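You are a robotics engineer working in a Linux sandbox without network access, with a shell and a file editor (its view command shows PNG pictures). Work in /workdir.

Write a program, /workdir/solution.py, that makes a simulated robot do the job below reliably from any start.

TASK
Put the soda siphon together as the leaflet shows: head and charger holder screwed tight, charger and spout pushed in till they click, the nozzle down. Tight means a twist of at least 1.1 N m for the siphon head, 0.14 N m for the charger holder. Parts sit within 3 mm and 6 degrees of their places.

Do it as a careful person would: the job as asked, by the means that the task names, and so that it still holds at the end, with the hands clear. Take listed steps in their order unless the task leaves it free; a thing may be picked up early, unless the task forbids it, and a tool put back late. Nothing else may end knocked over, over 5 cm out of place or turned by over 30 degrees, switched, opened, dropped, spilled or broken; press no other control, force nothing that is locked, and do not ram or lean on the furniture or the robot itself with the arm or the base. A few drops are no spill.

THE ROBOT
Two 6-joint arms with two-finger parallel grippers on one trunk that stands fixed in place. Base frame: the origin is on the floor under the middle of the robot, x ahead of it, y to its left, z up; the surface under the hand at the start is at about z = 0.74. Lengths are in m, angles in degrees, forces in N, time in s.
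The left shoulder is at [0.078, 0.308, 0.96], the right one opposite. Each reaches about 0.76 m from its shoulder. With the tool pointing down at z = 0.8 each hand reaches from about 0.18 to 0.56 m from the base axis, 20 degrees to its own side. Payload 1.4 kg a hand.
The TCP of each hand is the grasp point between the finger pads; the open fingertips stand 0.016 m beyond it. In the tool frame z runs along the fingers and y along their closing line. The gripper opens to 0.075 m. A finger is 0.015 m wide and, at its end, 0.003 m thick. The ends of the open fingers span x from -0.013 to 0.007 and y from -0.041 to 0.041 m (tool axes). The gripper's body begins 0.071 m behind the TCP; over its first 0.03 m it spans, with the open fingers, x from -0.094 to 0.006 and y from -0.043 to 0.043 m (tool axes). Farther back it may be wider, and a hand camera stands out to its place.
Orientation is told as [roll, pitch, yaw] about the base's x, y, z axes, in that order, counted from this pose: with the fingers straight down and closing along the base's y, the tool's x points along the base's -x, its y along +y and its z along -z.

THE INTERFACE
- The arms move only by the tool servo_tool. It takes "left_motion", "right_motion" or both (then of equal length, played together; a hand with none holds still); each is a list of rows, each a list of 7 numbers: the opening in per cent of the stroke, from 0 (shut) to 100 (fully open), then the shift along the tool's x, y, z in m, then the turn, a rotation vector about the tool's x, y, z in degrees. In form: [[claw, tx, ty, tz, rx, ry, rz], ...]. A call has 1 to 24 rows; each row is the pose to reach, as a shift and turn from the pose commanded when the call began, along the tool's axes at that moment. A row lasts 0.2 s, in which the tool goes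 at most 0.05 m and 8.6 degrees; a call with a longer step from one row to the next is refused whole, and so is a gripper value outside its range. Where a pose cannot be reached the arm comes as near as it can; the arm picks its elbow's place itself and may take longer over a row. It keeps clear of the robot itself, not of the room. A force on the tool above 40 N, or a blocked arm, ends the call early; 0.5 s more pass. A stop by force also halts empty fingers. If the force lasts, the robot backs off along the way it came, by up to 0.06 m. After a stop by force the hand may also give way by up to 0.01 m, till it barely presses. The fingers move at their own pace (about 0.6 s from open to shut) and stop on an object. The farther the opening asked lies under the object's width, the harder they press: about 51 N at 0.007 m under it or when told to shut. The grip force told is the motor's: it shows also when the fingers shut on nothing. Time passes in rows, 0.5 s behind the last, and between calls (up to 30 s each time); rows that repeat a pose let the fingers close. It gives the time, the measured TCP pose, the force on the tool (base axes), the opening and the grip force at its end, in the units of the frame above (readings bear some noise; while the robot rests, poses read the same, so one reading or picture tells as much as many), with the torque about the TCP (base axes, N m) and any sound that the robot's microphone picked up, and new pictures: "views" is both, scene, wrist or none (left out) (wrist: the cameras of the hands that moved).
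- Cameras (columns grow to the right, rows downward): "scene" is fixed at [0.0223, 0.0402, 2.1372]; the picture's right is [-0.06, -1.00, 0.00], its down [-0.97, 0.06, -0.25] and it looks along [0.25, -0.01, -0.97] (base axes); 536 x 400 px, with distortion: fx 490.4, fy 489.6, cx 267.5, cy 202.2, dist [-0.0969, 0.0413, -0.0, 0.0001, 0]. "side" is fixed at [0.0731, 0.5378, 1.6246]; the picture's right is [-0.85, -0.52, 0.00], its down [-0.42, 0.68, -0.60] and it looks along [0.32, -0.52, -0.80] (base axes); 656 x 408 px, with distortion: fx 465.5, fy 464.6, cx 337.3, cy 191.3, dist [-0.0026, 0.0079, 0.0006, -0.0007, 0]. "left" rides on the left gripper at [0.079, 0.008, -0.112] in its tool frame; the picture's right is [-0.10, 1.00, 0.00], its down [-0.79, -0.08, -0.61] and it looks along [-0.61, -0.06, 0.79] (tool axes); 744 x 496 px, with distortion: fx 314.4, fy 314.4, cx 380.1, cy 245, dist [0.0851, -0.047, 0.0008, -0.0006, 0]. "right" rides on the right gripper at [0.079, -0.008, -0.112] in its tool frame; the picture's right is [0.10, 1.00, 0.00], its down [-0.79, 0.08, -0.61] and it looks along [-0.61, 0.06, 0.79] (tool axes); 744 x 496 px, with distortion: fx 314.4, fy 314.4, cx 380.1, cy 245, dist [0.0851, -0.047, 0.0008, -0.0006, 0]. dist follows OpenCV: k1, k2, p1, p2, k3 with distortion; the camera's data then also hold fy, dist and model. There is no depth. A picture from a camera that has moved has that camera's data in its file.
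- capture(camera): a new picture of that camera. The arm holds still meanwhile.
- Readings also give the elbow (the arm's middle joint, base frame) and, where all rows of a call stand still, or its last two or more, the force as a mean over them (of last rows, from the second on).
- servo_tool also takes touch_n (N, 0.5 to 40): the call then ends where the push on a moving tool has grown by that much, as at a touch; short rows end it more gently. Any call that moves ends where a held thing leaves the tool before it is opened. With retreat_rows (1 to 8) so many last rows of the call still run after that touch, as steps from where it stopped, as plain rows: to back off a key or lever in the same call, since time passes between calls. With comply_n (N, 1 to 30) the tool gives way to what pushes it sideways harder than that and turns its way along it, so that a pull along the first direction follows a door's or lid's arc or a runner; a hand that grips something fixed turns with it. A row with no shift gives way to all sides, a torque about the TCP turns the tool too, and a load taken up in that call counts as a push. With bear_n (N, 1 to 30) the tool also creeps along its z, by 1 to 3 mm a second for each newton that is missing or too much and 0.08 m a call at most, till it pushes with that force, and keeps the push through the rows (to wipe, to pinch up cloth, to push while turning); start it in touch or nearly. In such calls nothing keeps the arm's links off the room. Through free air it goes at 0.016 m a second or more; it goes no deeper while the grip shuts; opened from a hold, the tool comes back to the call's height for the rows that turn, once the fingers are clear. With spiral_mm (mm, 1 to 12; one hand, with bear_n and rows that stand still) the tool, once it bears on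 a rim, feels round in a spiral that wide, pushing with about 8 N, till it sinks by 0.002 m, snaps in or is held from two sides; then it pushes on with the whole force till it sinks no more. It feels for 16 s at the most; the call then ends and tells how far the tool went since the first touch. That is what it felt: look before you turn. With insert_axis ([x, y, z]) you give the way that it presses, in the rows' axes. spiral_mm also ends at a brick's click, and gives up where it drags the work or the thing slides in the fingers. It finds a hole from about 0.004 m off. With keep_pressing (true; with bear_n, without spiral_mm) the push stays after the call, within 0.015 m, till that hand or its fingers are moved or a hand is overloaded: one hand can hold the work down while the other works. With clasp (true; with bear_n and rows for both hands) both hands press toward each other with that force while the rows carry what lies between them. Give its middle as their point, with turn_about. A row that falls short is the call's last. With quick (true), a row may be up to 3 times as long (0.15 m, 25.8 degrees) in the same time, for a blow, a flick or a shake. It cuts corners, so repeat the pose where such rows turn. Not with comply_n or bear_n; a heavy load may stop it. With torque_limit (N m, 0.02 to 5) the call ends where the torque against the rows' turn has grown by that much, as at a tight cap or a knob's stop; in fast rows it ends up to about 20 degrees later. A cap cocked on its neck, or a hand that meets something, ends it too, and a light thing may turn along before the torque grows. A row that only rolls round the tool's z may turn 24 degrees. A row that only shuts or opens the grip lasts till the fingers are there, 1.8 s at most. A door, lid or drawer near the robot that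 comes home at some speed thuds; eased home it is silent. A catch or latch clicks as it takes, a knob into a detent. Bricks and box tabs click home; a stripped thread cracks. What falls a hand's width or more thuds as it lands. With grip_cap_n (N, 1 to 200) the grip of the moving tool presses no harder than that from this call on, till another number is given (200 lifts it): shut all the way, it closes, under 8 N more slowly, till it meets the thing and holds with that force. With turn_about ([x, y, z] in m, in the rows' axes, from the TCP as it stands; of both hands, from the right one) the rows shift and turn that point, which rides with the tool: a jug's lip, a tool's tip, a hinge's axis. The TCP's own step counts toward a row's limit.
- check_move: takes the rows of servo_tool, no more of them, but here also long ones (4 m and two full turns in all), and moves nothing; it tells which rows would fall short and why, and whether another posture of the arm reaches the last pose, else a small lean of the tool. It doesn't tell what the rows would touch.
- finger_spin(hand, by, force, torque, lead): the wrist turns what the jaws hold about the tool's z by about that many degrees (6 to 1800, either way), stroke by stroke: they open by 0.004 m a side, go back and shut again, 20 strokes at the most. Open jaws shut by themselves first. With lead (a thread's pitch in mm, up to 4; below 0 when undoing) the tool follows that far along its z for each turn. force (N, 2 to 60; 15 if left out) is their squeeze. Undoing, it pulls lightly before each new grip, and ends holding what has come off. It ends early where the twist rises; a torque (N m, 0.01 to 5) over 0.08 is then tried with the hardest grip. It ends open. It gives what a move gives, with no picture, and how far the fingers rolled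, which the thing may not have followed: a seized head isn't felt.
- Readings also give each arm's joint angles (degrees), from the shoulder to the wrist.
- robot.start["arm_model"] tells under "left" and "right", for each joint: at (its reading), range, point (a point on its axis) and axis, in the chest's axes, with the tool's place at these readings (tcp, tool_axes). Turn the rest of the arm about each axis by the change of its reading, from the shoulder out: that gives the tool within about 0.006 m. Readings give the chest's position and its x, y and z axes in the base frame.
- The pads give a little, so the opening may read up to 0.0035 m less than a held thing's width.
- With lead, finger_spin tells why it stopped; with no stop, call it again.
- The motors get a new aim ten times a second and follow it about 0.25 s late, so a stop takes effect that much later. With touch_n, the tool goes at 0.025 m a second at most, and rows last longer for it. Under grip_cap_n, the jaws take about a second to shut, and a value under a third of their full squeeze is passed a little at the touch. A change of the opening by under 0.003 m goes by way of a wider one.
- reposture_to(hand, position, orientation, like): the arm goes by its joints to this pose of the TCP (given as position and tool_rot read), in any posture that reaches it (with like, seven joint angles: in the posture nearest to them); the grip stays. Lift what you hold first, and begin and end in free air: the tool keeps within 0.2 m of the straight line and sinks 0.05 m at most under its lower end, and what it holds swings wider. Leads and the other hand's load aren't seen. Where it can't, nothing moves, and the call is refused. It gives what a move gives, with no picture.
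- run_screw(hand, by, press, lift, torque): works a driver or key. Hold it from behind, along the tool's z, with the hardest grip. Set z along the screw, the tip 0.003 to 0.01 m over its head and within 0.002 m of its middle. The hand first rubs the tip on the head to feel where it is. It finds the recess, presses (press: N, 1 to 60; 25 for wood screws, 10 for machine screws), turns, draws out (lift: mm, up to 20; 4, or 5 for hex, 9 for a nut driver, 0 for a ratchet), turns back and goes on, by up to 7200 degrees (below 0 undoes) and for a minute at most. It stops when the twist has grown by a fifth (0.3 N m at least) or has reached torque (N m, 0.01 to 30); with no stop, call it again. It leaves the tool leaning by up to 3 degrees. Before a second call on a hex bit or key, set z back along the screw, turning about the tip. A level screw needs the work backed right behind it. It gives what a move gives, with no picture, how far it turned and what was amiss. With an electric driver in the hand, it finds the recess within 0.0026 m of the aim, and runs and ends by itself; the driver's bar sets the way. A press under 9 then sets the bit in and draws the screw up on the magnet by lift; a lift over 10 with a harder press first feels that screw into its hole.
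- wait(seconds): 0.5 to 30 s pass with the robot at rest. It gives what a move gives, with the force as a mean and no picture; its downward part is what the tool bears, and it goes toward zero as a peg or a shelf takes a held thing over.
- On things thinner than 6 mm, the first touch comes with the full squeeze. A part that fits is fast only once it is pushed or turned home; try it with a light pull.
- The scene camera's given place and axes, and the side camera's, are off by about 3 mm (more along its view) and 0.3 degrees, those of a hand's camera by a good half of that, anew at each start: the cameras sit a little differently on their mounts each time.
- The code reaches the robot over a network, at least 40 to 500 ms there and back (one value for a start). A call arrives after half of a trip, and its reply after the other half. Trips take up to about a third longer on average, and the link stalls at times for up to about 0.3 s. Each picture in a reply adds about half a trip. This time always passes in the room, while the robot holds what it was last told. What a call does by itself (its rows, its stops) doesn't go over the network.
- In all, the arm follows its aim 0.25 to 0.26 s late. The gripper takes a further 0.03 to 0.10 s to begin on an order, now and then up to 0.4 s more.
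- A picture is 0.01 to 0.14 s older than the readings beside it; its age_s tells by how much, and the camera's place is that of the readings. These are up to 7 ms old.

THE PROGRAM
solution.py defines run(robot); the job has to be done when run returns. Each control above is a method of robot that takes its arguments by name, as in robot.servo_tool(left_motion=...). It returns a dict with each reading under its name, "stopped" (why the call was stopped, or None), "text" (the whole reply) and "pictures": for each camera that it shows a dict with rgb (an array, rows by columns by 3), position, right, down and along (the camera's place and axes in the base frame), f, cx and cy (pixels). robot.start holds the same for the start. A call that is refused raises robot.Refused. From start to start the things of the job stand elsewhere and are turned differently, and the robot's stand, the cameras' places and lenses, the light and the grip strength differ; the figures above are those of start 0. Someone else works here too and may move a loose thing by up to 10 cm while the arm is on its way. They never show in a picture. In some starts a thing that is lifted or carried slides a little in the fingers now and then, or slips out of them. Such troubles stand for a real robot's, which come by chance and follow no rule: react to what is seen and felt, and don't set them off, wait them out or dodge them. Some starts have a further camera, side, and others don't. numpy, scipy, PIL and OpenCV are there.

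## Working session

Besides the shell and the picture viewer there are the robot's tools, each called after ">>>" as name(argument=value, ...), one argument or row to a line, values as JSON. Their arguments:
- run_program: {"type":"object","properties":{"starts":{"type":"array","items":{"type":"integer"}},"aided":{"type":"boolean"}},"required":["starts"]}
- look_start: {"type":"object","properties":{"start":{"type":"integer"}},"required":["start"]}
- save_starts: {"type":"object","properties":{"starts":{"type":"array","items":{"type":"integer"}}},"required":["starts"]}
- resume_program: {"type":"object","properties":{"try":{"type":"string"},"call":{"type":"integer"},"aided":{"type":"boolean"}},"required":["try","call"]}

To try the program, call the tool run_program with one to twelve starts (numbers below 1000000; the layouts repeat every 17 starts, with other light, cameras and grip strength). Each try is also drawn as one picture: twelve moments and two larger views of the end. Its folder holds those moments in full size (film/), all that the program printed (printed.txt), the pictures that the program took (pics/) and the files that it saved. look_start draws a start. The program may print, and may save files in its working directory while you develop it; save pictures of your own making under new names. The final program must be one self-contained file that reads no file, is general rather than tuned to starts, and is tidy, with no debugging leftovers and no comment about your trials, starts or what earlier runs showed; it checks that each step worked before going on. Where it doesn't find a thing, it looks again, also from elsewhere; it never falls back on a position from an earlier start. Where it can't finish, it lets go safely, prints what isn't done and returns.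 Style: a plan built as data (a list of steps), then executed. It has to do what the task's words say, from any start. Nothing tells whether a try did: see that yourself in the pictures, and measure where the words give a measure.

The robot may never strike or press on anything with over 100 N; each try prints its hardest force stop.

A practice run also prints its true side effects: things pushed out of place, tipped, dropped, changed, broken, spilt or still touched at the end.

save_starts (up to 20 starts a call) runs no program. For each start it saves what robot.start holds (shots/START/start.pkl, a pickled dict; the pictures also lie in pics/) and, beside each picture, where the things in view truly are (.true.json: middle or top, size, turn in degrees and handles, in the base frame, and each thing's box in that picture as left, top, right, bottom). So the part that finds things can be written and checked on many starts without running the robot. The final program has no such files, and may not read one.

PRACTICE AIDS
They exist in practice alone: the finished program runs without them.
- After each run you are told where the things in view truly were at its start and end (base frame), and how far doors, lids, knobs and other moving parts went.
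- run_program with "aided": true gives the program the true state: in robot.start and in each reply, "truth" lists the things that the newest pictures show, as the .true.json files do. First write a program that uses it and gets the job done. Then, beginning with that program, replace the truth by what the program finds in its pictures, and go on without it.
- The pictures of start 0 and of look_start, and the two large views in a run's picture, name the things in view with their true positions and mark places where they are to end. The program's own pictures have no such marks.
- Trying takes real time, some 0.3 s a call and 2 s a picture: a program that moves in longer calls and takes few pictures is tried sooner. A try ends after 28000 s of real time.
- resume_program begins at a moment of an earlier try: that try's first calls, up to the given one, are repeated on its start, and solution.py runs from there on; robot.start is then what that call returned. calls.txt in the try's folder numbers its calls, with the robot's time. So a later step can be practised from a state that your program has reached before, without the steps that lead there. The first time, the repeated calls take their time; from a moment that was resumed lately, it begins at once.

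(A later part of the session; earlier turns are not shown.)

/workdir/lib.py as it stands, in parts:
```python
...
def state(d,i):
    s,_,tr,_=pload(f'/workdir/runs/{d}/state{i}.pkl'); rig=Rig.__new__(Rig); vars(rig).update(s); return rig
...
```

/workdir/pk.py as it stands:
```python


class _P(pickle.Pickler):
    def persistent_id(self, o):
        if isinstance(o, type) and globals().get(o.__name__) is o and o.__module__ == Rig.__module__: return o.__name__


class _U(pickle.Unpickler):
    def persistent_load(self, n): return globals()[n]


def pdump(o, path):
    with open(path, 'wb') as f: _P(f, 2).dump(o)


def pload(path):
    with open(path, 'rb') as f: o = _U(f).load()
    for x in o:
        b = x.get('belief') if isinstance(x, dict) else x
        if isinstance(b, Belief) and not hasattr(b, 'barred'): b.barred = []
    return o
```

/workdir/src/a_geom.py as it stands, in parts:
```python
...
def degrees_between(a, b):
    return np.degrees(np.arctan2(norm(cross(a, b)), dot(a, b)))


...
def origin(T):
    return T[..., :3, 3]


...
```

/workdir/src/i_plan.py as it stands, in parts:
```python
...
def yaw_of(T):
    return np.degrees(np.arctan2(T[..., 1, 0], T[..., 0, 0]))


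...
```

>>> run_program(
  starts=[20,44,40,42],
  aided=true,
)

```text
start 20: the program ran to its end; ended at 801 s after 410 calls; force stops 0; side effects: siphon head is still touched; siphon charger is still touched; picture: runs/030_start20/film.png
truly, at the start (base frame, m): siphon foot middle [0.407, -0.029, 0.751], turned 5.0 degrees; siphon bottle middle [0.268, 0.033, 0.822], turned 55.0 degrees; neck sleeve middle [0.371, 0.107, 0.768], turned 118.0 degrees; riser tube middle [0.223, -0.098, 0.75], turned -41.0 degrees; head gasket middle [0.342, 0.198, 0.743], turned 116.0 degrees; siphon head middle [0.353, -0.268, 0.774], turned -84.0 degrees; siphon spout middle [0.238, -0.321, 0.778], turned -83.0 degrees; soda charger middle [0.441, -0.341, 0.772], turned 72.0 degrees; charger holder middle [0.441, -0.143, 0.777], turned -25.0 degrees; drying block middle [0.23, -0.272, 0.76], turned -83.0 degrees; leaflet middle [0.594, -0.07, 0.873], turned -90.0 degrees; gold strainer lid middle [0.315, 0.43, 0.764], turned -90.0 degrees
truly, at the end (base frame, m): siphon foot middle [0.341, -0.096, 0.751], turned -44.0 degrees; siphon bottle middle [0.341, -0.096, 0.827], turned 168.0 degrees; neck sleeve middle [0.342, -0.096, 0.888], turned -73.0 degrees; riser tube middle [0.341, -0.096, 0.851], turned 175.0 degrees; head gasket middle [0.341, -0.096, 0.924], turned -22.0 degrees; siphon head middle [0.365, -0.095, 0.932], turned -32.0 degrees; siphon spout middle [0.316, -0.138, 0.933], turned -32.0 degrees; soda charger middle [0.383, -0.122, 0.993], turned 27.0 degrees; charger holder middle [0.441, -0.143, 0.777], turned -25.0 degrees; drying block middle [0.232, -0.272, 0.76], turned -82.0 degrees; leaflet middle [0.6, -0.071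, 0.873], turned -91.0 degrees
CRASH 10 fit ['charger'] KeyError('right')

start 44: the program ran to its end; ended at 1546 s after 669 calls; force stops 0; side effects: none; picture: runs/030_start44/film.png
truly, at the start (base frame, m): siphon foot middle [0.361, 0.085, 0.751], turned 22.0 degrees; siphon bottle middle [0.492, 0.141, 0.822], turned 92.0 degrees; neck sleeve middle [0.396, 0.19, 0.768], turned -155.0 degrees; riser tube middle [0.495, 0.039, 0.75], turned -43.0 degrees; head gasket middle [0.44, 0.304, 0.743], turned 43.0 degrees; siphon head middle [0.47, -0.118, 0.774], turned -6.0 degrees; siphon spout middle [0.362, -0.187, 0.778], turned -63.0 degrees; soda charger middle [0.443, -0.287, 0.772], turned -155.0 degrees; charger holder middle [0.531, -0.214, 0.777], turned 125.0 degrees; drying block middle [0.337, -0.143, 0.76], turned -63.0 degrees; leaflet middle [0.641, 0.037, 0.873], turned -90.0 degrees; gold strainer lid middle [0.365, 0.53, 0.764], turned -90.0 degrees; garnish tin middle [0.245, -0.49, 0.752], turned -90.0 degrees
truly, at the end (base frame, m): siphon foot middle [0.325, -0.005, 0.751], turned 131.0 degrees; siphon bottle middle [0.325, -0.005, 0.827], turned -36.0 degrees; neck sleeve middle [0.325, -0.005, 0.888], turned 31.0 degrees; riser tube middle [0.325, -0.005, 0.851], turned 67.0 degrees; head gasket middle [0.325, -0.005, 0.924], turned 37.0 degrees; siphon head middle [0.349, -0.002, 0.932], turned -26.0 degrees; siphon spout middle [0.304, -0.049, 0.933], turned -26.0 degrees; soda charger middle [0.373, -0.028, 0.977], turned 156.0 degrees; charger holder middle [0.372, -0.028, 0.977], turned 75.0 degrees; gold strainer lid middle [0.365, 0.53, 0.764], turned -90.0 degrees; garnish tin middle [0.245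, -0.49, 0.752], turned -90.0 degrees; ice block middle [0.26, 0.57, 0.757], turned -96.0 degrees; ice dish middle [0.26, 0.6, 0.744], turned -90.0 degrees; syrup flask middle [0.315, -0.576, 0.751], turned -93.0 degrees; gold shaker tin middle [0.365, 0.635, 0.795], turned -90.0 degrees; ice block middle [0.26, 0.63, 0.757], turned -82.0 degrees
truly, parts that move: blue pizza box inner wall turns from 90 (shut) to 0 (open) degrees: 0 at the start, 0 to 0 on the way, 0 at the end; blue pizza box wall top turns from 90 (shut) to 0 (open) degrees: -0 at the start, -0 to -0 on the way, -0 at the end; blue pizza box left front ear turns from 90 (shut) to 0 (open) degrees: -0 at the start, -0 to -0 on the way, -0 at the end
#29 the foot has slipped out of the fingers
#126 the tube has moved
#616 the right hand cannot reach its goal

start 40: the program ran to its end; ended at 1259 s after 627 calls; force stops 0; side effects: none; picture: runs/030_start40/film.png
truly, at the start (base frame, m): siphon foot middle [0.455, 0.031, 0.751], turned 145.0 degrees; siphon bottle middle [0.417, 0.171, 0.822], turned 57.0 degrees; neck sleeve middle [0.276, 0.137, 0.768], turned -176.0 degrees; riser tube middle [0.282, -0.057, 0.75], turned 32.0 degrees; head gasket middle [0.476, 0.332, 0.743], turned -158.0 degrees; siphon head middle [0.345, -0.35, 0.774], turned -166.0 degrees; siphon spout middle [0.432, -0.193, 0.778], turned -80.0 degrees; soda charger middle [0.494, -0.27, 0.772], turned 72.0 degrees; charger holder middle [0.504, -0.117, 0.777], turned 13.0 degrees; drying block middle [0.421, -0.145, 0.76], turned -80.0 degrees; leaflet middle [0.64, 0.007, 0.873], turned -89.0 degrees; gold strainer lid middle [0.365, 0.48, 0.764], turned -90.0 degrees; gold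 shaker cap middle [0.46, 0.48, 0.751], turned -90.0 degrees; ice block middle [0.26, 0.52, 0.757], turned -96.0 degrees
truly, at the end (base frame, m): siphon foot middle [0.33, -0.016, 0.751], turned -175.0 degrees; siphon bottle middle [0.329, -0.016, 0.827], turned 167.0 degrees; riser tube middle [0.329, -0.015, 0.851], turned 143.0 degrees; head gasket middle [0.328, -0.015, 0.924], turned -138.0 degrees; siphon head middle [0.353, -0.013, 0.932], turned -27.0 degrees; siphon spout middle [0.307, -0.06, 0.933], turned -27.0 degrees; soda charger middle [0.375, -0.039, 0.977], turned 19.0 degrees; charger holder middle [0.375, -0.039, 0.977], turned 9.0 degrees; ice block middle [0.26, 0.52, 0.757], turned -96.0 degrees; gold strainer lid middle [0.365, 0.48, 0.764], turned -90.0 degrees; garnish tin middle [0.245, -0.54, 0.752], turned -90.0 degrees; gold shaker tin middle [0.365, 0.585, 0.795], turned -90.0 degrees; gold shaker cap middle [0.46, 0.48, 0.751], turned -90.0 degrees; drying block middle [0.421, -0.145, 0.76], turned -79.0 degrees; syrup flask middle [0.315, -0.626, 0.751], turned -93.0 degrees; gin flask middle [0.175, -0.624, 0.751], turned -86.0 degrees
#511 the right hand cannot reach its goal

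start 42: the program ran to its end; ended at 1243 s after 593 calls; force stops 0; side effects: none; picture: runs/030_start42/film.png
truly, at the start (base frame, m): siphon foot middle [0.465, -0.149, 0.751], turned -87.0 degrees; siphon bottle middle [0.495, 0.149, 0.822], turned 68.0 degrees; neck sleeve middle [0.409, 0.018, 0.768], turned -153.0 degrees; riser tube middle [0.304, -0.101, 0.75], turned 74.0 degrees; head gasket middle [0.367, 0.087, 0.743], turned 47.0 degrees; siphon head middle [0.44, -0.288, 0.774], turned 72.0 degrees; siphon spout middle [0.325, -0.382, 0.778], turned -65.0 degrees; soda charger middle [0.48, -0.413, 0.772], turned -57.0 degrees; charger holder middle [0.322, -0.212, 0.777], turned 28.0 degrees; drying block middle [0.302, -0.337, 0.76], turned -65.0 degrees; leaflet middle [0.644, -0.12, 0.873], turned -90.0 degrees; gold strainer lid middle [0.365, 0.38, 0.764], turned -90.0 degrees; garnish tin middle [0.245, -0.64, 0.752], turned -90.0 degrees; ice block middle [0.26, 0.42, 0.757], turned -96.0 degrees
truly, at the end (base frame, m): siphon foot middle [0.3, -0.026, 0.751], turned -160.0 degrees; siphon bottle middle [0.299, -0.027, 0.827], turned -119.0 degrees; neck sleeve middle [0.299, -0.027, 0.888], turned -23.0 degrees; riser tube middle [0.3, -0.027, 0.851], turned -28.0 degrees; head gasket middle [0.3, -0.027, 0.924], turned -109.0 degrees; siphon head middle [0.323, -0.025, 0.932], turned -29.0 degrees; siphon spout middle [0.275, -0.069, 0.933], turned -29.0 degrees; soda charger middle [0.344, -0.052, 0.977], turned -88.0 degrees; charger holder middle [0.345, -0.052, 0.977], turned -11.0 degrees; drying block middle [0.304, -0.338, 0.76], turned -64.0 degrees; ice block middle [0.26, 0.42, 0.757],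 turned -96.0 degrees; gold strainer lid middle [0.365, 0.38, 0.764], turned -90.0 degrees; ice dish middle [0.26, 0.45, 0.744], turned -90.0 degrees; ice block middle [0.26, 0.48, 0.757], turned -82.0 degrees; gold shaker tin middle [0.365, 0.485, 0.795], turned -90.0 degrees; garnish tin middle [0.245, -0.64, 0.752], turned -90.0 degrees
```

```bash
cd /workdir; f(){ grep -v "go miss" runs/$1/log.txt | grep -B$3 -A$4 "TROUBLE after call $2" | sed 's/ T\[[^]]*\]//; s/  */ /g' | cut -c1-170; echo; }; grep -v "go miss" runs/030_start20/log.txt | sed -n '/== step 10/,$p' | grep -v "^    [~a-z]" | sed 's/ T\[[^]]*\]//; s/  */ /g' | cut -c1-170 | tail -32; f 030_start44 616 9 0; f 030_start40 511 9 0
```

```text
 #401 788s servo r n4 p[ 434.9 -344.2 784.1] F[ 0.1 -1.3 2.7] w37.3/0 
 trim True in 0 miss [-0.5 0.1 0.4] 0.3deg
 #402 790s servo r n2 p[ 435. -343.9 783.9] F[-1.4 -1.3 2.7] w16.1/60 
 #403 792s servo r n6 p[ 432. -342.9 823.6] F[ 0.1 -0.4 -3.5] w16.1/60 
 #404 LOOK r charger=True righ+0.46/1 bloc+0.80/2 hold+0.81/0 char+0.48/1
 charger in hand [14.2 0.5 41.3] ax [-18.6 -0.3 -54.2] to seat [ 155.9 -155.2 -171.3] 2.7deg sd [1.2 1.6 1.1] ERR [ 0.1 -1.8 -0.2] tilt 1/1
 #405 794s servo r n2 p[ 436.5 -343.3 865.3] F[-0.2 -0.6 -2.7] w16.1/60 
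 #406 796s servo r n12 p[ 378.5 -118.9 1039.1] F[ 0.6 -0.4 -3.5] w16.1/60 
 #407 LOOK r charger=True righ+0.30/1 hold+0.78/2 char+0.21/1 head+0.49/1
 charger in hand [14.4 0.6 40.9] ax [-18.9 -0.5 -54.1] to seat [-5.1 3.5 50.7] 0.5deg sd [0.5 0.9 0.9] ERR [ 1.4 1.9 -0.9] tilt 1/1
 #408 800s servo r n10 p[ 379.2 -123.3 1004. ] F[5.9 4.4 2.9] w16.1/60 
 #409 LOOK l charger=True,bottle=True left+0.48/1 bott+0.26/1 char+0.45/1 head+0.30/1 spou+0.49/1
 charger in hand [14.9 0.6 40.3] ax [-19.3 -0.6 -53.9] to seat [-2.2 -1.3 16.4] 0.6deg sd [0.4 0.5 0.4] ERR [ 0.5 0.8 -0.1] tilt 2/2
Traceback (most recent call last):
 File "solution.py", line 2745, in run
 File "solution.py", line 2727, in attempt
 File "solution.py", line 2477, in fit
 File "solution.py", line 2366, in insert
 File "solution.py", line 2297, in line_up
 File "solution.py", line 2285, in astray
 File "solution.py", line 2632, in _look
 File "solution.py", line 2015, in look
 File "solution.py", line 1138, in track_fingers
 File "solution.py", line 1067, in track
KeyError: 'right'

 #608 1408s servo r n4 p[366.5 -22.8 997.1] F[4.2 4.9 4. ] w29.2/50 
 #609 1410s servo r n2 p[366.9 -21.4 997.1] F[3.6 4.7 2.9] w50.3/0 
 #610 1413s servo r n11 p[ 355.8 -15.6 1041. ] F[4.2 4.5 3.7] w50.3/0 
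 #611 LOOK r holder=True righ+0.49/0 bloc+0.76/0 hold+0.66/1 spou+0.78/1
 #612 1420s servo r n24 p[ 367.5 -55.2 1040.2] F[4.6 2.8 2.8] w50.3/0 
 #613 1422s servo r n6 p[ 378.9 -44.8 1047.5] F[4.8 3.8 3.2] w50.3/0 
 #614 LOOK r holder=True righ+0.43/1 bott+0.59/0 foot+0.74/1 hold+0.58/0 head+0.55/1 spou+0.50/1
 #615 1425s servo r n6 p[ 372.3 -33.6 1004.6] F[-6. -4.2 -3.5] w50.3/0 
 #616 LOOK r holder=True righ+0.44/0 bott+0.62/1 foot+0.68/1 hold+0.60/1 head+0.52/1 spou+0.50/1
!! TROUBLE after call 616: the right hand cannot reach its goal < screw <genexpr> stroke grasp go line

 #503 1006s servo r n3 p[375.5 -35.5 999.1] F[-3.2 -3.9 -0.6] w28.8/57 
 #504 1007s servo r n2 p[375.4 -35.4 999.2] F[-3.7 -4.3 -3.2] w49.4/0 
 #505 1010s servo r n11 p[ 361.8 -25.8 1037.3] F[5.4 4.7 4. ] w49.4/0 
 #506 LOOK r holder=True righ+0.53/1 bloc+0.83/1 hold+0.76/2 spou+0.70/1
 #507 1016s servo r n24 p[ 374. -67.8 1043.1] F[6. 3.7 4.7] w49.4/0 
 #508 1018s servo r n6 p[ 387.7 -59.6 1051.7] F[6.1 3.7 3.7] w49.4/0 
 #509 LOOK r holder=True righ+0.45/1 bott+0.65/1 hold+0.66/2 head+0.55/1 spou+0.49/0
 #510 1021s servo r n8 p[ 382.5 -47.2 1006.2] F[-6.2 -4.3 -3.9] w49.4/0 
 #511 LOOK r holder=True righ+0.38/1 bott+0.61/1 foot+0.65/1 hold+0.55/2 head+0.54/1 spou+0.49/1
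!! TROUBLE after call 511: the right hand cannot reach its goal < screw <genexpr> stroke grasp go line
```

```bash
cd /workdir; sed -n 66,153p src/d_belief.py; python3 - <<'EOF'
from lib import *
for d,t in (('030_start44','12_616'),('030_start40','12_511')):
    r=state(d,t); b=r.belief; print(np.degrees(b.q['right']),np.degrees(b.chains['right'].limits).T, len(b.barred))
EOF
```

```text
        other.P, other.parent, other.local = self.P.copy(), dict(self.parent), dict(self.local)
        other.q, other.heading, other.hands = dict(self.q), dict(self.heading), dict(self.hands)
        return other

    # -- hands

    def base(self, side):
        return self.local[side + " base"] @ pose(-self.chains[side].points[0])

    def joint_errors(self, side, q):
        offset = self.local[side + " offset"] + BACKLASH * self.heading[side]
        return offset + self.local[side + " sag"] * self.chains[side].levers(q + offset)

    def arm_at(self, side, q):
        """The true pose of the tool and the true places of the joints at these readings."""
        T, _, points = self.chains[side].frames(q + self.joint_errors(side, q))
        base = self.base(side)
        return nudged(base @ T, self.local[side + " wander"]) @ self.local[side], apply(base, points)

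    def posture(self, side, goal):
        """The readings at which the tool truly has this pose, and the room left to the arm's limits in degrees."""
        chain = self.chains[side]
        flange = nudged(goal @ inverse(self.local[side]), -self.local[side + " wander"])
        bent, spare = chain.solve(inverse(self.base(side)) @ flange)
        q = bent - self.joint_errors(side, bent - self.joint_errors(side, bent))
        room = np.degrees(np.minimum(q - chain.limits[:, 0], chain.limits[:, 1] - q).min(-1))
        return q, np.minimum(room, spare / MM - 3)

    def eased(self, side, goal):
        """The same pose of the tool, leaning by up to 20 degrees where the wrist cannot bend that far."""
        chain, q = self.chains[side], self.posture(side, goal)[0]
        excess = np.clip(q[..., 3] - np.clip(q[..., 3], *(chain.limits[3] + np.radians([8, -8]))), -0.35, 0.35)
        return pose(origin(goal), rot_exp(-chain.frames(q)[1][..., 3, :] * excess[..., None]) @ axes(goal))

    def moved(self, side, q):
        change = q - self.q[side]
        self.heading[side] = np.where(np.abs(change) > np.radians(0.15), np.sign(change), self.heading[side])
        self.q[side] = q
        self.hands.pop(side, None)
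        travel = np.degrees(norm(change * [1, 1, 1, 0.7, 0.7, 0.5]))
        keep, slot = np.exp(-travel / 80 - 0.02 * min(travel, 1)), self.slot[side + " wander"]
        self.local[side + " wander"] = self.local[side + " wander"] * keep
        self.P[slot] *= keep
        self.P[:, slot] *= keep
        self.P[slot, slot] += WANDER * (1 - keep ** 2)

    # -- poses

    def pose(self, name):
        if name is None:
            return np.eye(4)
        if name in SIDES:
            if name not in self.hands:
                self.hands[name] = self.arm_at(name, self.q[name])[0]
            return self.hands[name]
        return self.pose(self.parent[name]) @ self.local[name]

    def linear(self, name):
        """A pose in the room, and how its twist follows from the filter's entries."""
        J = np.zeros((6, len(self.P)))
        if name is None:
            return np.eye(4), J
        if name in SIDES:
            chain, q, base = self.chains[name], self.q[name], self.local[name + " base"]
            bent = q + self.joint_errors(name, q)
            flange, by_joint = chain.jacobian(bent)
            above = nudged(self.base(name) @ flange, self.local[name + " wander"])
            J[:, self.slot[name + " base"]] = carry(origin(above) - origin(base))
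            J[:, self.slot[name + " offset"]] = both(axes(base)) @ by_joint
            J[:, self.slot[name + " sag"]] = both(axes(base)) @ by_joint * chain.levers(bent)
            J[:, self.slot[name + " wander"]] = np.eye(6)
        else:
            above, J = self.linear(self.parent[name])
        T = above @ self.local[name]
        J = carry(origin(T) - origin(above)) @ J
        J[:, self.slot[name]] += both(axes(above))
        return T, J

    def relative(self, name, frame):
        """A pose in the axes of another, and how its twist in those axes follows from the entries."""
        (T, J), (F, K) = self.linear(name), self.linear(frame)
        return inverse(F) @ T, both(axes(F).T) @ (J - carry(origin(T) - origin(F)) @ K)

    def doubt(self, name, frame, point=(0, 0, 0)):
        """The covariance of a point of a thing, in the axes of another."""
        T, J = self.relative(name, frame)
        J = (carry(rotate(axes(T), point)) @ J)[:3]
        return J @ self.P @ J.T
[ 36.4   21.76  73.36  72.87  66.44 -86.74] [[-148.  -88.    2.  -88.    2. -118.]
 [ 173.  118.  175.   88.  178.  118.]] 0
[ 33.53  21.19  73.92  72.96  66.04 -75.27] [[-148.  -88.    2.  -88.    2. -118.]
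 [ 173.  118.  175.   88.  178.  118.]] 0
```

```bash
cd /workdir; python3 - <<'EOF'
from lib import *
for d,t,ns in (('030_start44','12_616',(611,614,616)),('030_start40','12_511',(506,509,511))):
    for n in ns:
        b=pload(f'runs/{d}/v{n}.pkl')[0]; T=b.local['holder']; print(n,origin(T)*1000,f'{degrees_between(T[:3,2],Z):.1f} {yaw_of(T):.1f}',np.degrees(np.sqrt(np.diag(b.P[b.slot['holder'],b.slot['holder']])[3:])))
    b=state(d,t).belief; T=b.local['holder']; print(origin(T)*1000,f'{degrees_between(T[:3,2],Z):.1f} {yaw_of(T):.1f}')
EOF
```

```text
611 [51.98  0.21 42.25] 0.3 -61.5 [ 0.41  0.43 10.18]
614 [52.    0.28 42.45] 0.4 -61.5 [ 0.3   0.38 10.15]
616 [51.99  0.27 42.44] 0.5 -61.5 [ 0.27  0.34 10.12]
[51.96  0.24 42.48] 0.4 -56.9
506 [51.87 -0.2  44.58] 0.2 12.9 [0.42 0.42 8.22]
509 [51.69 -0.25 44.59] 0.3 12.8 [0.3  0.37 8.21]
511 [51.89 -0.33 44.38] 0.2 12.7 [0.28 0.34 8.21]
[52.07 -0.4  44.46] 0.1 19.3
```

```bash
cd /workdir && ls src && wc -l src/*.py && cat src/k_main.py && grep -n "enough" src/f_find.py
```

```text
a_geom.py
b_shapes.py
c_arm.py
d_belief.py
e_vision.py
f_find.py
g_space.py
h_motion.py
i_plan.py
j_job.py
k_main.py
   331 src/a_geom.py
    64 src/b_shapes.py
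    84 src/c_arm.py
   190 src/d_belief.py
   270 src/e_vision.py
   299 src/f_find.py
   143 src/g_space.py
   231 src/h_motion.py
   361 src/i_plan.py
   547 src/j_job.py
    42 src/k_main.py
  2562 total


PLAN = [
    ("look over the table", survey),
    ("stand the foot in the middle", place_foot),
    ("set the bottle in the foot", fit, "bottle"),
    ("put the sleeve in the neck", fit, "sleeve"),
    ("put the riser tube in", fit, "tube"),
    ("lay the gasket on the tube", fit, "gasket"),
    ("set the head on the bottle", fit, "head"),
    ("screw the head tight", screw, "head"),
    ("turn the siphon toward the hands", swivel),
    ("push the spout in", fit, "spout"),
    ("push the charger in", fit, "charger"),
    ("set the holder over the charger", fit, "holder"),
    ("screw the holder tight", screw, "holder"),
    ("take the hands away", stand_clear),
]
TRIES = 6


def attempt(rig, action, arguments):
    """Tries a step until it works; False if it does not."""
    for _ in range(TRIES):
        try:
            tidy_up(rig, arguments)
            action(rig, *arguments)
            return True
        except Trouble as trouble:
            print(f"Trouble: {trouble}.")
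    return False


def run(robot):
    rig = Rig(robot)
    for number, (_, action, *arguments) in enumerate(PLAN):
        if not attempt(rig, action, arguments):
            rig.missing.clear()
            attempt(rig, stand_clear, ())
            print("Not done:", "; ".join(step[0] for step in PLAN[number:]))
            return
    print("The siphon is put together.")
119:        match, enough = self.match(view, name), ENOUGH[name] * (0.85 if parent is None else 0.6)
125:        if support < (0.6 - 0.3 * self.end_on(match) if widely else enough * (plain and parent is None)):
133:            if wide.support > max(enough + 0.08, support + 0.1) and wide.outline.share > 0.3 and norm(wide.z) < 4.5:
136:        if support > enough:
139:        return False if plain and support < 0.55 * enough else None
```

```bash
cd /workdir && cat src/j_job.py
```

```text
# ---------------------------------------------------------------- looking round

SURVEY = [(0.25, 0.32, 0, 0), (0.38, 0.33, 12, 0), (0.38, 0.17, 15, 30), (0.26, 0.13, 0, 10)]
RESTLESS = spread((0.25, 0.25, 0.02), (0.02, 0.02, 0.1))
PUSHED = spread((2.5, 2.5, 0.1), (0.1, 0.1, 2))
SLIPPED = spread(0.6, (1, 2.2, 1))


def park(rig, side):
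    """A hand goes out of the way, unless it holds the siphon."""
    goal = rig.belief.posture(side, PARKED[side])[0]
    if (side not in rig.grips or rig.belief.load(side)) and effort(rig.belief.q[side], goal) > 8:
        rig.travel(side, goal)


def survey(rig):
    """Both hands photograph the table in turn."""
    belief, shots = rig.belief, []
    for side in sorted(SIDES, key=lambda s: -abs(belief.pose(s)[1, 3])):
        park(rig, side)
    for side in SIDES:
        for x, y, tilt, yaw in SURVEY:
            tool = pose((x, y * OUTWARD[side], 0.99), tool_turns([tilt], [-yaw * OUTWARD[side]])[0])
            rig.travel(side, belief.posture(side, tool)[0])
            shots.append(Shot(rig.eyes, side, rig.picture(side)))
        park(rig, side)
    read_survey(rig.eyes, shots)
    middle = pose(origin(belief.pose("leaflet")) - 0.18 * X)
    rig.missing = {name: (middle, {}) for name in MARKS if name not in belief.local}


def look(rig, side, *sought):
    """Takes a picture and brings the belief up to date. Tells of each thing whether it is seen, or None if unsure."""
    belief = rig.belief
    view = rig.eyes.view(side, rig.picture(side))
    for thing in belief.things():
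        if belief.parent[thing] is None and thing != "leaflet":
            belief.loosen(thing, RESTLESS)
    rig.eyes.track_fingers(view)
    return rig.eyes.track_all(view, sought)


def confirmed(rig, name, sides):
    """Whether a closer look shows a thing where it is believed to be; if not, it is forgotten."""
    belief = rig.belief
    for side in sides:
        q = viewpoint(rig, side, apply(belief.pose(name), SHAPES[name].centre)[None], subject=belief.stack(name))
        if q is not None:
            rig.travel(side, q)
            if look(rig, side, name)[name]:
                return True
    belief.forget(name)
    return False


def on_its_seat(rig, name, last):
    """Whether a lost part that was last over its seat now sits there."""
    belief, part = rig.belief, PARTS.get(name)
    if part is None or part.base not in belief.local or belief.root(part.base) != "foot":
        return False
    off = inverse(belief.pose(part.base) @ part.seat) @ last
    if norm(cross(origin(off), np.array(part.way))) > 0.03:
        return False
    belief.put(name, part.seat @ spins(yaw_of(off)), spread((1, 1, 3), (2, 2, 8)), part.base)
    return confirmed(rig, name, [side for side in (WORKER, HELPER) if side not in rig.grips])


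def search(rig, name, last):
    """Looks for a thing on the table from one place after another, first where it last was."""
    belief, shots = rig.belief, []
    hold(rig, None)
    for side in SIDES:
        rise(rig, side)
        rig.claw[side] = rig.claw[side] if side in rig.grips else 100.0
    middle = origin(belief.pose("leaflet")) - 0.18 * X
    places = [middle + (x, y, 0) for x in (-0.1, 0.08) for y in np.arange(-0.3, 0.31, 0.12)]
    for place in [np.r_[last[:2], TABLE]] + sorted(places, key=lambda p: norm(p - last)):
        points = place + np.array(box((-0.04, 0.04), (-0.04, 0.04), (0.02,)))
        side = max(SIDES, key=lambda s: place[1] * OUTWARD[s] - 0.3 * (s in rig.grips))
        park(rig, OTHER[side])
        q = viewpoint(rig, side, points, distances=(0.33, 0.4), tilts=(8, 22, 35))
        if q is not None:
            rig.travel(side, q)
            shots.append(Shot(rig.eyes, side, rig.picture(side)))
            rig.eyes.track_all(shots[-1].recall(rig.eyes))
            if len(shots) > 1 and find_in_shots(rig.eyes, shots[:-4:-1], name):
                if confirmed(rig, name, (side, OTHER[side])):
                    return True
                shots = []
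    return False


def find_all(rig):
    """Finds what is lost, and what has not shown where it should."""
    belief = rig.belief
    for name in [name for name in belief.things() if belief.parent[name] is None]:
        if all(rig.eyes.misses[other] > 1 for other in belief.stack(name)[:2]):
            rig.lose(name)
    for name in (name for name in MARKS if name in rig.missing):
        last, borne = rig.missing[name]
        if not (on_its_seat(rig, name, last) or search(rig, name, apply(last, SHAPES[name].centre))):
            raise Trouble(f"the {name} is nowhere to be seen")
        del rig.missing[name]
        for other, (local, parent) in borne.items():
            belief.local[name] = belief.local[name] @ spins(yaw_of(last) - yaw_of(belief.pose(name)))
            belief.put(other, local, spread(0.7, (1, 1, 8)), parent)


def rise(rig, side):
    """A low hand goes straight up, as far as there is room."""
    hand, room = rig.belief.pose(side), Room(rig.belief, rig.widths, side)
    goals = rig.belief.eased(side, shifted(hand, np.arange(0.03, 0.97 - hand[2, 3], 0.03)[:, None] * Z))
    if len(goals):
        free = np.isfinite(np.cumsum(rate(room, goals[:, None])))
        if free.any():
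            rig.go(side, goals[free][-1])


# ---------------------------------------------------------------- taking and putting

def grasp(rig, side, name, grip, taken):
    """Brings the open hand to a part, watching it, and shuts the fingers on it."""
    belief = rig.belief
    tool = lambda back: backed(belief.pose(name) @ taken, back)
    rig.claw[side] = grip.opening() / STROKE * 100
    rig.travel(side, belief.posture(side, belief.eased(side, tool(STAND_OFF)))[0])
    belief.loosen(belief.root(name), PUSHED)
    for back, pace in ((0.012, 0.35), (0, 0.2)):
        expected, seen = origin(tool(0)), look(rig, side, name)
        if seen[name] is False or (back and not any(seen[other] for other in belief.stack(name))):
            back_off(rig, side)
            if belief.parent[name] is None:
                rig.lose(name)
            raise Trouble(f"the {name} is not where it was")
        if norm(origin(tool(0)) - expected) > 0.02:
            raise Trouble(f"the {name} has moved")
        rig.go(side, belief.eased(side, tool(back)) if back else tool(0), pace)
    rig.trim(side, tool(0), 1.2, tries=3)
    if norm(rig.miss(side, tool(0))[0]) > 6:
        back_off(rig, side)
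        raise Trouble(f"the hand does not get to the {name}")
    rig.grip(side, 0)
    if not -5 < rig.widths[side] / MM - grip.width < 3.5:
        let_go(rig, side, grip.opening())
        raise Trouble(f"the fingers did not close on the {name}")
    rig.grips[side] = grip


def back_off(rig, side):
    hand = rig.belief.pose(side)
    for goal in (rig.belief.eased(side, backed(hand, 0.04)), shifted(hand, 0.04 * Z)):
        if rig.belief.posture(side, goal)[1] > 0:
            return rig.go(side, goal, 0.3)


def let_go(rig, side, width):
    rig.grips.pop(side, None)
    rig.grip(side, width)
    back_off(rig, side)


def hold(rig, grip):
    """The helping hand steadies the siphon with this grip; with None it lets go."""
    belief = rig.belief
    if rig.grips.get(HELPER) is grip or belief.load(HELPER):
        return
    if HELPER in rig.grips:
        let_go(rig, HELPER, rig.grips[HELPER].opening())
    if grip:
        cost, taken = choose_hold(rig, grip)
        if not np.isfinite(cost):
            raise Trouble("the helping hand cannot get at the siphon")
        park(rig, WORKER)
        grasp(rig, HELPER, "bottle", grip, taken)
        rig.steady = belief.q[HELPER]
    belief.loosen("foot", PUSHED)
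    belief.loosen("bottle", spread((0.5, 0.5, 0.1), 0.7))
    look(rig, HELPER)


def take(rig, name, choice, lift=LIFT):
    """Lifts a part."""
    belief, side, grip = rig.belief, choice.side, choice.grip
    if not np.isfinite(choice.cost):
        raise Trouble(f"no hand can take the {name} to its place")
    park(rig, OTHER[side])
    belief.local[name] = belief.local[name] @ choice.spin
    grasp(rig, side, name, grip, choice.grasp)
    lift, middle = lift + bool(belief.parent[name]) * PARTS[name].entry * MM, apply(choice.grasp, grip.middle())
    belief.attach(name, side)
    belief.loosen(name, spread((0.7, 3, 0.5), (2, 1, 2)), middle)
    belief.tie(name, side, middle, (0, 0, 0), [1], 0.3)
    rig.go(side, shifted(belief.pose(side), lift * Z), pace=0.3)
    check_hold(rig, side)


def may_have_slid(rig, side, cov=SLIPPED):
    belief, name = rig.belief, rig.belief.load(side)
    belief.loosen(name, cov, apply(inverse(belief.local[name]), rig.grips[side].middle()))


def check_hold(rig, side):
    """Sees how the part lies in the fingers now."""
    may_have_slid(rig, side)
    look(rig, side, rig.belief.load(side))


def rate_held(rig, side, goals, entry):
    name = rig.belief.load(side)
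    return rate_placings(rig, side, name, rig.grips[side], inverse(rig.belief.local[name])[None], goals, entry)[0]


def hover(rig, side, frame, seats, entry):
    """Carries a held part to just before the best of its seats; returns the tool's pose as a function of the way left."""
    belief, name = rig.belief, rig.belief.load(side)
    cost = rate_held(rig, side, belief.pose(frame) @ seats, entry)
    if not np.isfinite(cost.min()):
        raise Trouble(f"the {name} cannot be put down as it is held")
    chosen = seats[cost.argmin()]
    out = -np.array(PARTS[name].way) if entry else axes(chosen).T @ Z
    tool = lambda left: belief.pose(frame) @ chosen @ pose(out * left * MM) @ inverse(belief.local[name])
    hovers = np.array([tool(entry + HOVER / MM + more) for more in (20, 10, 0)])
    cost = rate(Room(belief, rig.widths, side), hovers[:, None]) + (0, 2, 4)
    rig.travel(side, belief.posture(side, hovers[cost.argmin() if np.isfinite(cost.min()) else -1])[0])
    if frame:
        belief.loosen(belief.root(frame), PUSHED)
    check_hold(rig, side)
    return tool


def lower(rig, side, tool):
    """Lowers a held part till it stands, and lets it go."""
    belief, name = rig.belief, rig.belief.load(side)
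    rig.go(side, tool(4), pace=0.3)
    rig.go(side, tool(-1), pace=0.15, free=False)
    belief.attach(name, None)
    let_go(rig, side, (rig.grips[side].width + 12) * MM)
    belief.loosen(name, spread(2, 3))


def set_down(rig, side, goals):
    """Puts a held part on the table."""
    belief, name = rig.belief, rig.belief.load(side)
    lower(rig, side, hover(rig, side, None, goals, 0))
    if goals[0][2, 2] > 0.99:
        belief.tie(name, None, (0, 0, 0), (0, 0, TABLE), [2], 0.1, (Z, Z), 0.1)
    if look(rig, side, name)[name] is False:
        rig.lose(name)
        raise Trouble(f"the {name} did not stay where it was put")


def move(rig, name, goals):
    """Puts a part elsewhere on the table."""
    choice = choose(rig, name, goals)
    take(rig, name, choice)
    set_down(rig, choice.side, goals)


def swing(rig, name, onward):
    """Turns the spout about its nozzle, which stays in the block, to where it can be taken to its seat."""
    belief, angles = rig.belief, np.arange(-105, 106, 15)
    cost = rate_places(rig, name, swung(belief.pose(name), angles)[:, None], wanted_grasps(rig, name, onward))
    angle = angles[(cost + np.abs(angles) / 45).argmin()]
    if not np.isfinite(cost.min()):
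        raise Trouble(f"no hand can take the {name} to its place")
    choice = choose(rig, name, swung(belief.pose(name), [angle]))
    take(rig, name, choice, lift=0.005)
    arc = swung(belief.pose(name), np.linspace(0, angle, 8)[1:]) @ inverse(belief.local[name])
    rig.follow(choice.side, belief.posture(choice.side, arc)[0], 0.3, free=False)
    height = origin(arc[-1] @ belief.local[name])[2] - TABLE - origin(IN_BLOCK[0])[2]
    lower(rig, choice.side, lambda left: shifted(arc[-1], (left * MM - height) * Z))


# ---------------------------------------------------------------- fitting

def doubt_across(belief, name):
    """The covariance of a part's leading end against its base, across its way and in the room's axes."""
    part = PARTS[name]
    way = rotate(axes(part.seat), part.way)
    across = axes(belief.pose(part.base)) @ (np.eye(3) - np.outer(way, way))
    return across @ belief.doubt(name, part.base) @ across.T


def widest_doubt(belief, name):
    return np.sqrt(np.linalg.eigvalsh(doubt_across(belief, name))[-1])


def watch(rig, side, name, later):
    """A free hand goes where its camera shows best how a part meets its base."""
    belief = rig.belief
    if side in rig.grips:
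        return
    points = np.array([origin(belief.pose(name)), apply(belief.pose(name), SHAPES[name].centre)])
    doubt = doubt_across(belief, name)
    q = viewpoint(rig, side, points, doubt * (3 * MM) ** 2 / np.trace(doubt), belief.stack(PARTS[name].base), later)
    if q is not None:
        rig.claw[side] = 100.0
        rig.travel(side, q)
        look(rig, side, name)


def astray(rig, side, name):
    """Both hands look at a held part and its base; True if the siphon should show but does not.
    Unless the other hand sees the part, it may have slid in the fingers."""
    mark = "bottle" if "bottle" in rig.belief.stack("foot") else "foot"
    across = look(rig, OTHER[side], name, mark)
    if not across[name]:
        may_have_slid(rig, side)
    seen = (across[mark], look(rig, side, name, mark)[mark])
    return False in seen and True not in seen


def line_up(rig, side, name, tool):
    """Moves and looks until it is sure where the part's leading end is before its seat."""
    belief, part, other = rig.belief, PARTS[name], OTHER[side]
    later = belief.posture(side, np.array([tool(part.entry), tool(part.entry / 2), tool(0)]))[0]
    sure = (0.35 + part.play / 3.5) * MM
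    watch(rig, other, name, later)
    for slack in (1, 1.3, 1.7, 2.5, 3):
        rig.go(side, tool(part.entry + 5), pace=0.2)
        if astray(rig, side, name):
            raise Trouble(f"the {part.base} is not where it was")
        if widest_doubt(belief, name) > slack * sure:
            watch(rig, other, name, later)
        elif norm(rig.miss(side, tool(part.entry + 5), origin(belief.local[name]))[0]) < 4 * slack:
            return
    raise Trouble(f"the {name} does not line up with its place")


def push(rig, side, name, goal):
    """Leads a held part along its way to a goal. Where it meets a rim, it feels round for the way in."""
    belief = rig.belief
    way, share = rotate(axes(belief.pose(name)), PARTS[name].way), np.r_[1:25, 0] / 24
    spiral = rotate(turn(way, 1080 * share), unit(cross(way, X - Y + Z))) * share[:, None]
    for path in [rig.line(side, goal, 0.004)] + [belief.posture(side, shifted(goal, spiral * mm * MM))[0] for mm in (4, 7)]:
        rig.follow(side, path, free=False)
        if rig.miss(side, goal, origin(belief.local[name]))[0] @ way > -6 or "snap" in rig.heard:
            return
    if not PARTS[name].snaps:
        raise Trouble(f"the {name} does not go in")
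    rig.go(side, goal, 0.2, free=False)


def enter(rig, side, name, tool):
    """Leads the part home past its rims, seeing on the way that it does go in."""
    belief, part = rig.belief, PARTS[name]
    way = rotate(axes(belief.pose(name)), part.way)
    for rim in (part.entry, *part.rims):
        left = max(rim - 8, part.over)
        rig.trim(side, tool(rim + 4), max(part.play / 4, 0.55), origin(belief.local[name]), way)
        push(rig, side, name, tool(left))
        if "snap" not in rig.heard and rim == part.entry:
            may_have_slid(rig, side, SLIPPED / 2)
            if astray(rig, side, name) or widest_doubt(belief, name) > max(part.play, 2.5) * MM:
                raise Trouble(f"the {name} is not seen going in")
            off = apply(inverse(belief.pose(part.base) @ part.seat), origin(belief.pose(name))) / MM
            if -off @ part.way > left + 6 + part.snaps or norm(cross(off, np.array(part.way))) > part.play + 2.5:
                raise Trouble(f"the {name} misses its place")
    if not part.snaps and left > part.over:
        push(rig, side, name, tool(part.over))


def press_home(rig, side, name):
    """Pushes harder and harder until the part clicks, while the other hand pushes back."""
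    belief, other = rig.belief, OTHER[side]
    way, at = rotate(axes(belief.pose(name)), PARTS[name].way), origin(belief.pose(name))
    slack = {hand: rig.drives[hand].command for hand in SIDES}
    for push in np.arange(3, 19, 3)[:, None] * way:
        clicked = "snap" in rig.heard
        back = rig.strain(other, -push, at) + rig.strain(other, push * Z, origin(belief.pose("bottle")))
        if not rig.ramp({side: slack[side] + rig.strain(side, push, at), other: slack[other] + back}) or clicked:
            break
    rig.ramp({side: belief.q[side] + rig.drives[side].trail[:, 0], other: slack[other]})
    if "snap" not in rig.heard:
        raise Trouble(f"the {name} does not click")


def settle(belief, name, rows=(0, 1, 2)):
    """The part is known to sit on its base."""
    part = PARTS[name]
    mouth = -np.array(part.way) * part.entry * MM
    belief.tie(name, part.base, mouth, apply(part.seat, mouth), list(rows), 0.7, (Z, Z), 1.0)


def insert(rig, side, name):
    """Puts a held part on its base, and sees that it sits there."""
    belief, part = rig.belief, PARTS[name]
    tool = hover(rig, side, part.base, part.seats(), part.entry)
    try:
        line_up(rig, side, name, tool)
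        rig.heard = ""
        enter(rig, side, name, tool)
        if part.snaps:
            press_home(rig, side, name)
    except Trouble:
        if belief.load(side):
            rig.go(side, tool(part.entry + HOVER / MM), pace=0.2)
            belief.loosen("foot", PUSHED)
            if astray(rig, side, name):
                rig.lose("foot")
        raise
    belief.attach(name, part.base)
    let_go(rig, side, (rig.grips[side].width + 12) * MM)
    belief.local[name] = belief.local[name] @ pose(np.array(part.way) * max(part.over, 0) * 0.7 * MM)
    belief.loosen(name, spread((1.5, 1.5, 2 + part.over / 3), 2), -np.array(part.way) * part.entry * MM)
    if not part.snaps:
        if not any([look(rig, hand, name)[name] for hand in (side, OTHER[side])]):
            rig.lose(name)
        if not seated(belief, name):
            raise Trouble(f"the {name} does not sit in its place")
    settle(belief, name)


# ---------------------------------------------------------------- screwing

def wind(rig, name, thread, degrees):
    """Turns a gripped part clockwise along its thread until it is tight, or by so many degrees.
    Returns how far it went before it began to bind, and the greatest twist."""
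    belief, drive, sense = rig.belief, rig.drives[WORKER], np.sign(degrees)
    hand, axis = belief.pose(WORKER), pose(origin(belief.pose(name)))

    def postures(angles):
        screw = pose(-np.outer(2 + thread.pitch * angles / 360, Z) * MM, turn(Z, -sense * angles))
        return belief.posture(WORKER, axis @ screw @ inverse(axis) @ hand)[0]

    aim, went, careful, twists = 0.0, 0.0, 0, [0.0]
    while aim < abs(degrees) and max(twists) < thread.aim and np.sum(np.array(twists) > thread.enough) < 5:
        last, aim = aim, min(aim + (thread.step if careful else 50), abs(degrees))
        if careful:
            done = rig.ramp({WORKER: drive.command + np.diff(postures(np.array([last, aim])), axis=0)[0]})
        else:
            done = rig.follow(WORKER, postures(np.linspace(last, aim, 6)[1:]), 0.6, free=False,
                              torque_limit=thread.snug + 0.04)
        if "out of reach" in rig.reply["text"]:
            degrees = 0
        turned = (40 - sense * np.degrees(angle_about(Z, hand[:3, 1], belief.pose(WORKER)[:3, 1]))) % 360 - 40
        twists.append(rig.reply[WORKER + "_ft_torque"][2] - drive.trail[5, 1] * STIFFNESS[5])
        careful = 3 if not done or twists[-1] > thread.snug else max(careful - 1, 0)
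        aim = aim if done else max(turned, last + 1)
        went = turned if max(twists[:-1]) < 0.5 else went
    return sense * went, max(twists)


def stroke(rig, name, thread, wanted):
    """Takes hold of a part on its thread, turns it and lets go; returns the greatest twist."""
    belief = rig.belief
    taken, degrees = choose_stroke(rig, name, thread.grip, wanted)
    grasp(rig, WORKER, name, thread.grip, taken)
    turned, twist = wind(rig, name, thread, degrees)
    rig.relax(WORKER)
    sunk = min(thread.pitch * turned / 360, max(off_seat(belief, name)[0] + thread.travel, 0))
    belief.local[name] = belief.local[name] @ seat(0, 0, -sunk, -turned)
    belief.loosen(name, spread((0.3, 0.3, 0.7), (0.5, 0.5, 4 + 6 * twist)))
    belief.loosen("foot", PUSHED)
    settle(belief, name, (0, 1))
    let_go(rig, WORKER, thread.grip.opening())
    look(rig, WORKER, name)
    return twist


# ---------------------------------------------------------------- the steps

def place_foot(rig):
    """Clears a spot that both hands reach well, and stands the foot on it."""
    belief = rig.belief
    rig.spot, in_the_way = choose_spot(belief)
    for name in in_the_way:
        move(rig, name, free_place(rig, name))
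    if norm(rig.spot - origin(belief.pose("foot"))) > 0.008:
        move(rig, "foot", pose(rig.spot) @ SPINS)
    if norm(rig.spot - origin(belief.pose("foot"))) > 0.012:
        raise Trouble("the foot is not on its spot")


def fit(rig, name):
    """Brings a part to its seat, by way of another place on the table if no one grasp will do."""
    belief, part = rig.belief, PARTS[name]
    sides = (WORKER,) if part.hold else SIDES
    seats = lambda: belief.pose(part.base) @ part.seats()
    best = lambda: choose(rig, name, seats(), part.entry, sides)
    if belief.stack("foot") == ["foot"] and norm(rig.spot - origin(belief.pose("foot"))) > 0.025:
        tidy_up(rig)
        place_foot(rig)
    if belief.parent[name] in SIDES and not np.isfinite(rate_held(rig, belief.parent[name], seats(), part.entry).min()):
        set_down(rig, belief.parent[name], free_place(rig, name, sides))
    if belief.parent[name] not in SIDES:
        if seated(belief, name) and not part.snaps:
            return
        hold(rig, part.hold)
        if (choice := best()).cost > 25 and part.hold:
            hold(rig, None)
            choice = best()
        if choice.cost > 25:
            if name == "spout" and belief.pose(name)[2, 2] > 0.9:
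                swing(rig, name, sides)
            else:
                move(rig, name, free_place(rig, name, sides))
            choice = best()
        take(rig, name, choice)
    hold(rig, part.hold)
    insert(rig, belief.parent[name], name)


def screw(rig, name):
    """Turns a part, stroke by stroke, until it is tight and all the way down."""
    thread = THREADS[name]
    hold(rig, thread.hold)
    if not any(stroke(rig, name, thread, 360) >= thread.enough for _ in range(30)):
        raise Trouble(f"the {name} does not get tight")
    look(rig, HELPER)
    if not seated(rig.belief, name, thread.travel):
        raise Trouble(f"the {name} binds before it is down")


def swivel(rig):
    """Turns the whole siphon until its lever points to the helping hand, which then can hold it by the collar."""
    belief = rig.belief
    hold(rig, None)
    park(rig, HELPER)
    along = (belief.pose("bottle") @ choose_hold(rig, COLLAR, without=["head"])[1])[:3, 2]
    yaw = np.clip(np.degrees(np.arctan2(along[0], -along[1])), -55, -25)
    for _ in range(4):
        by = (yaw_of(belief.pose("head")) - yaw + 180) % 360 - 180
        if abs(by) < 7:
            return
        stroke(rig, "head", dataclasses.replace(THREADS["head"], pitch=0), by)
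    raise Trouble("the siphon does not turn")


def stand_clear(rig):
    hold(rig, None)
    for side in SIDES:
        park(rig, side)


def tidy_up(rig, keep=()):
    """After a mishap: what is lost is looked for, and the hands give up what the step does not need."""
    belief = rig.belief
    if WORKER in rig.grips and not belief.load(WORKER):
        rig.relax(WORKER)
        let_go(rig, WORKER, rig.grips[WORKER].opening())
    find_all(rig)
    for side in SIDES:
        if belief.load(side) and belief.load(side) not in keep:
            set_down(rig, side, free_place(rig, belief.load(side)))
```

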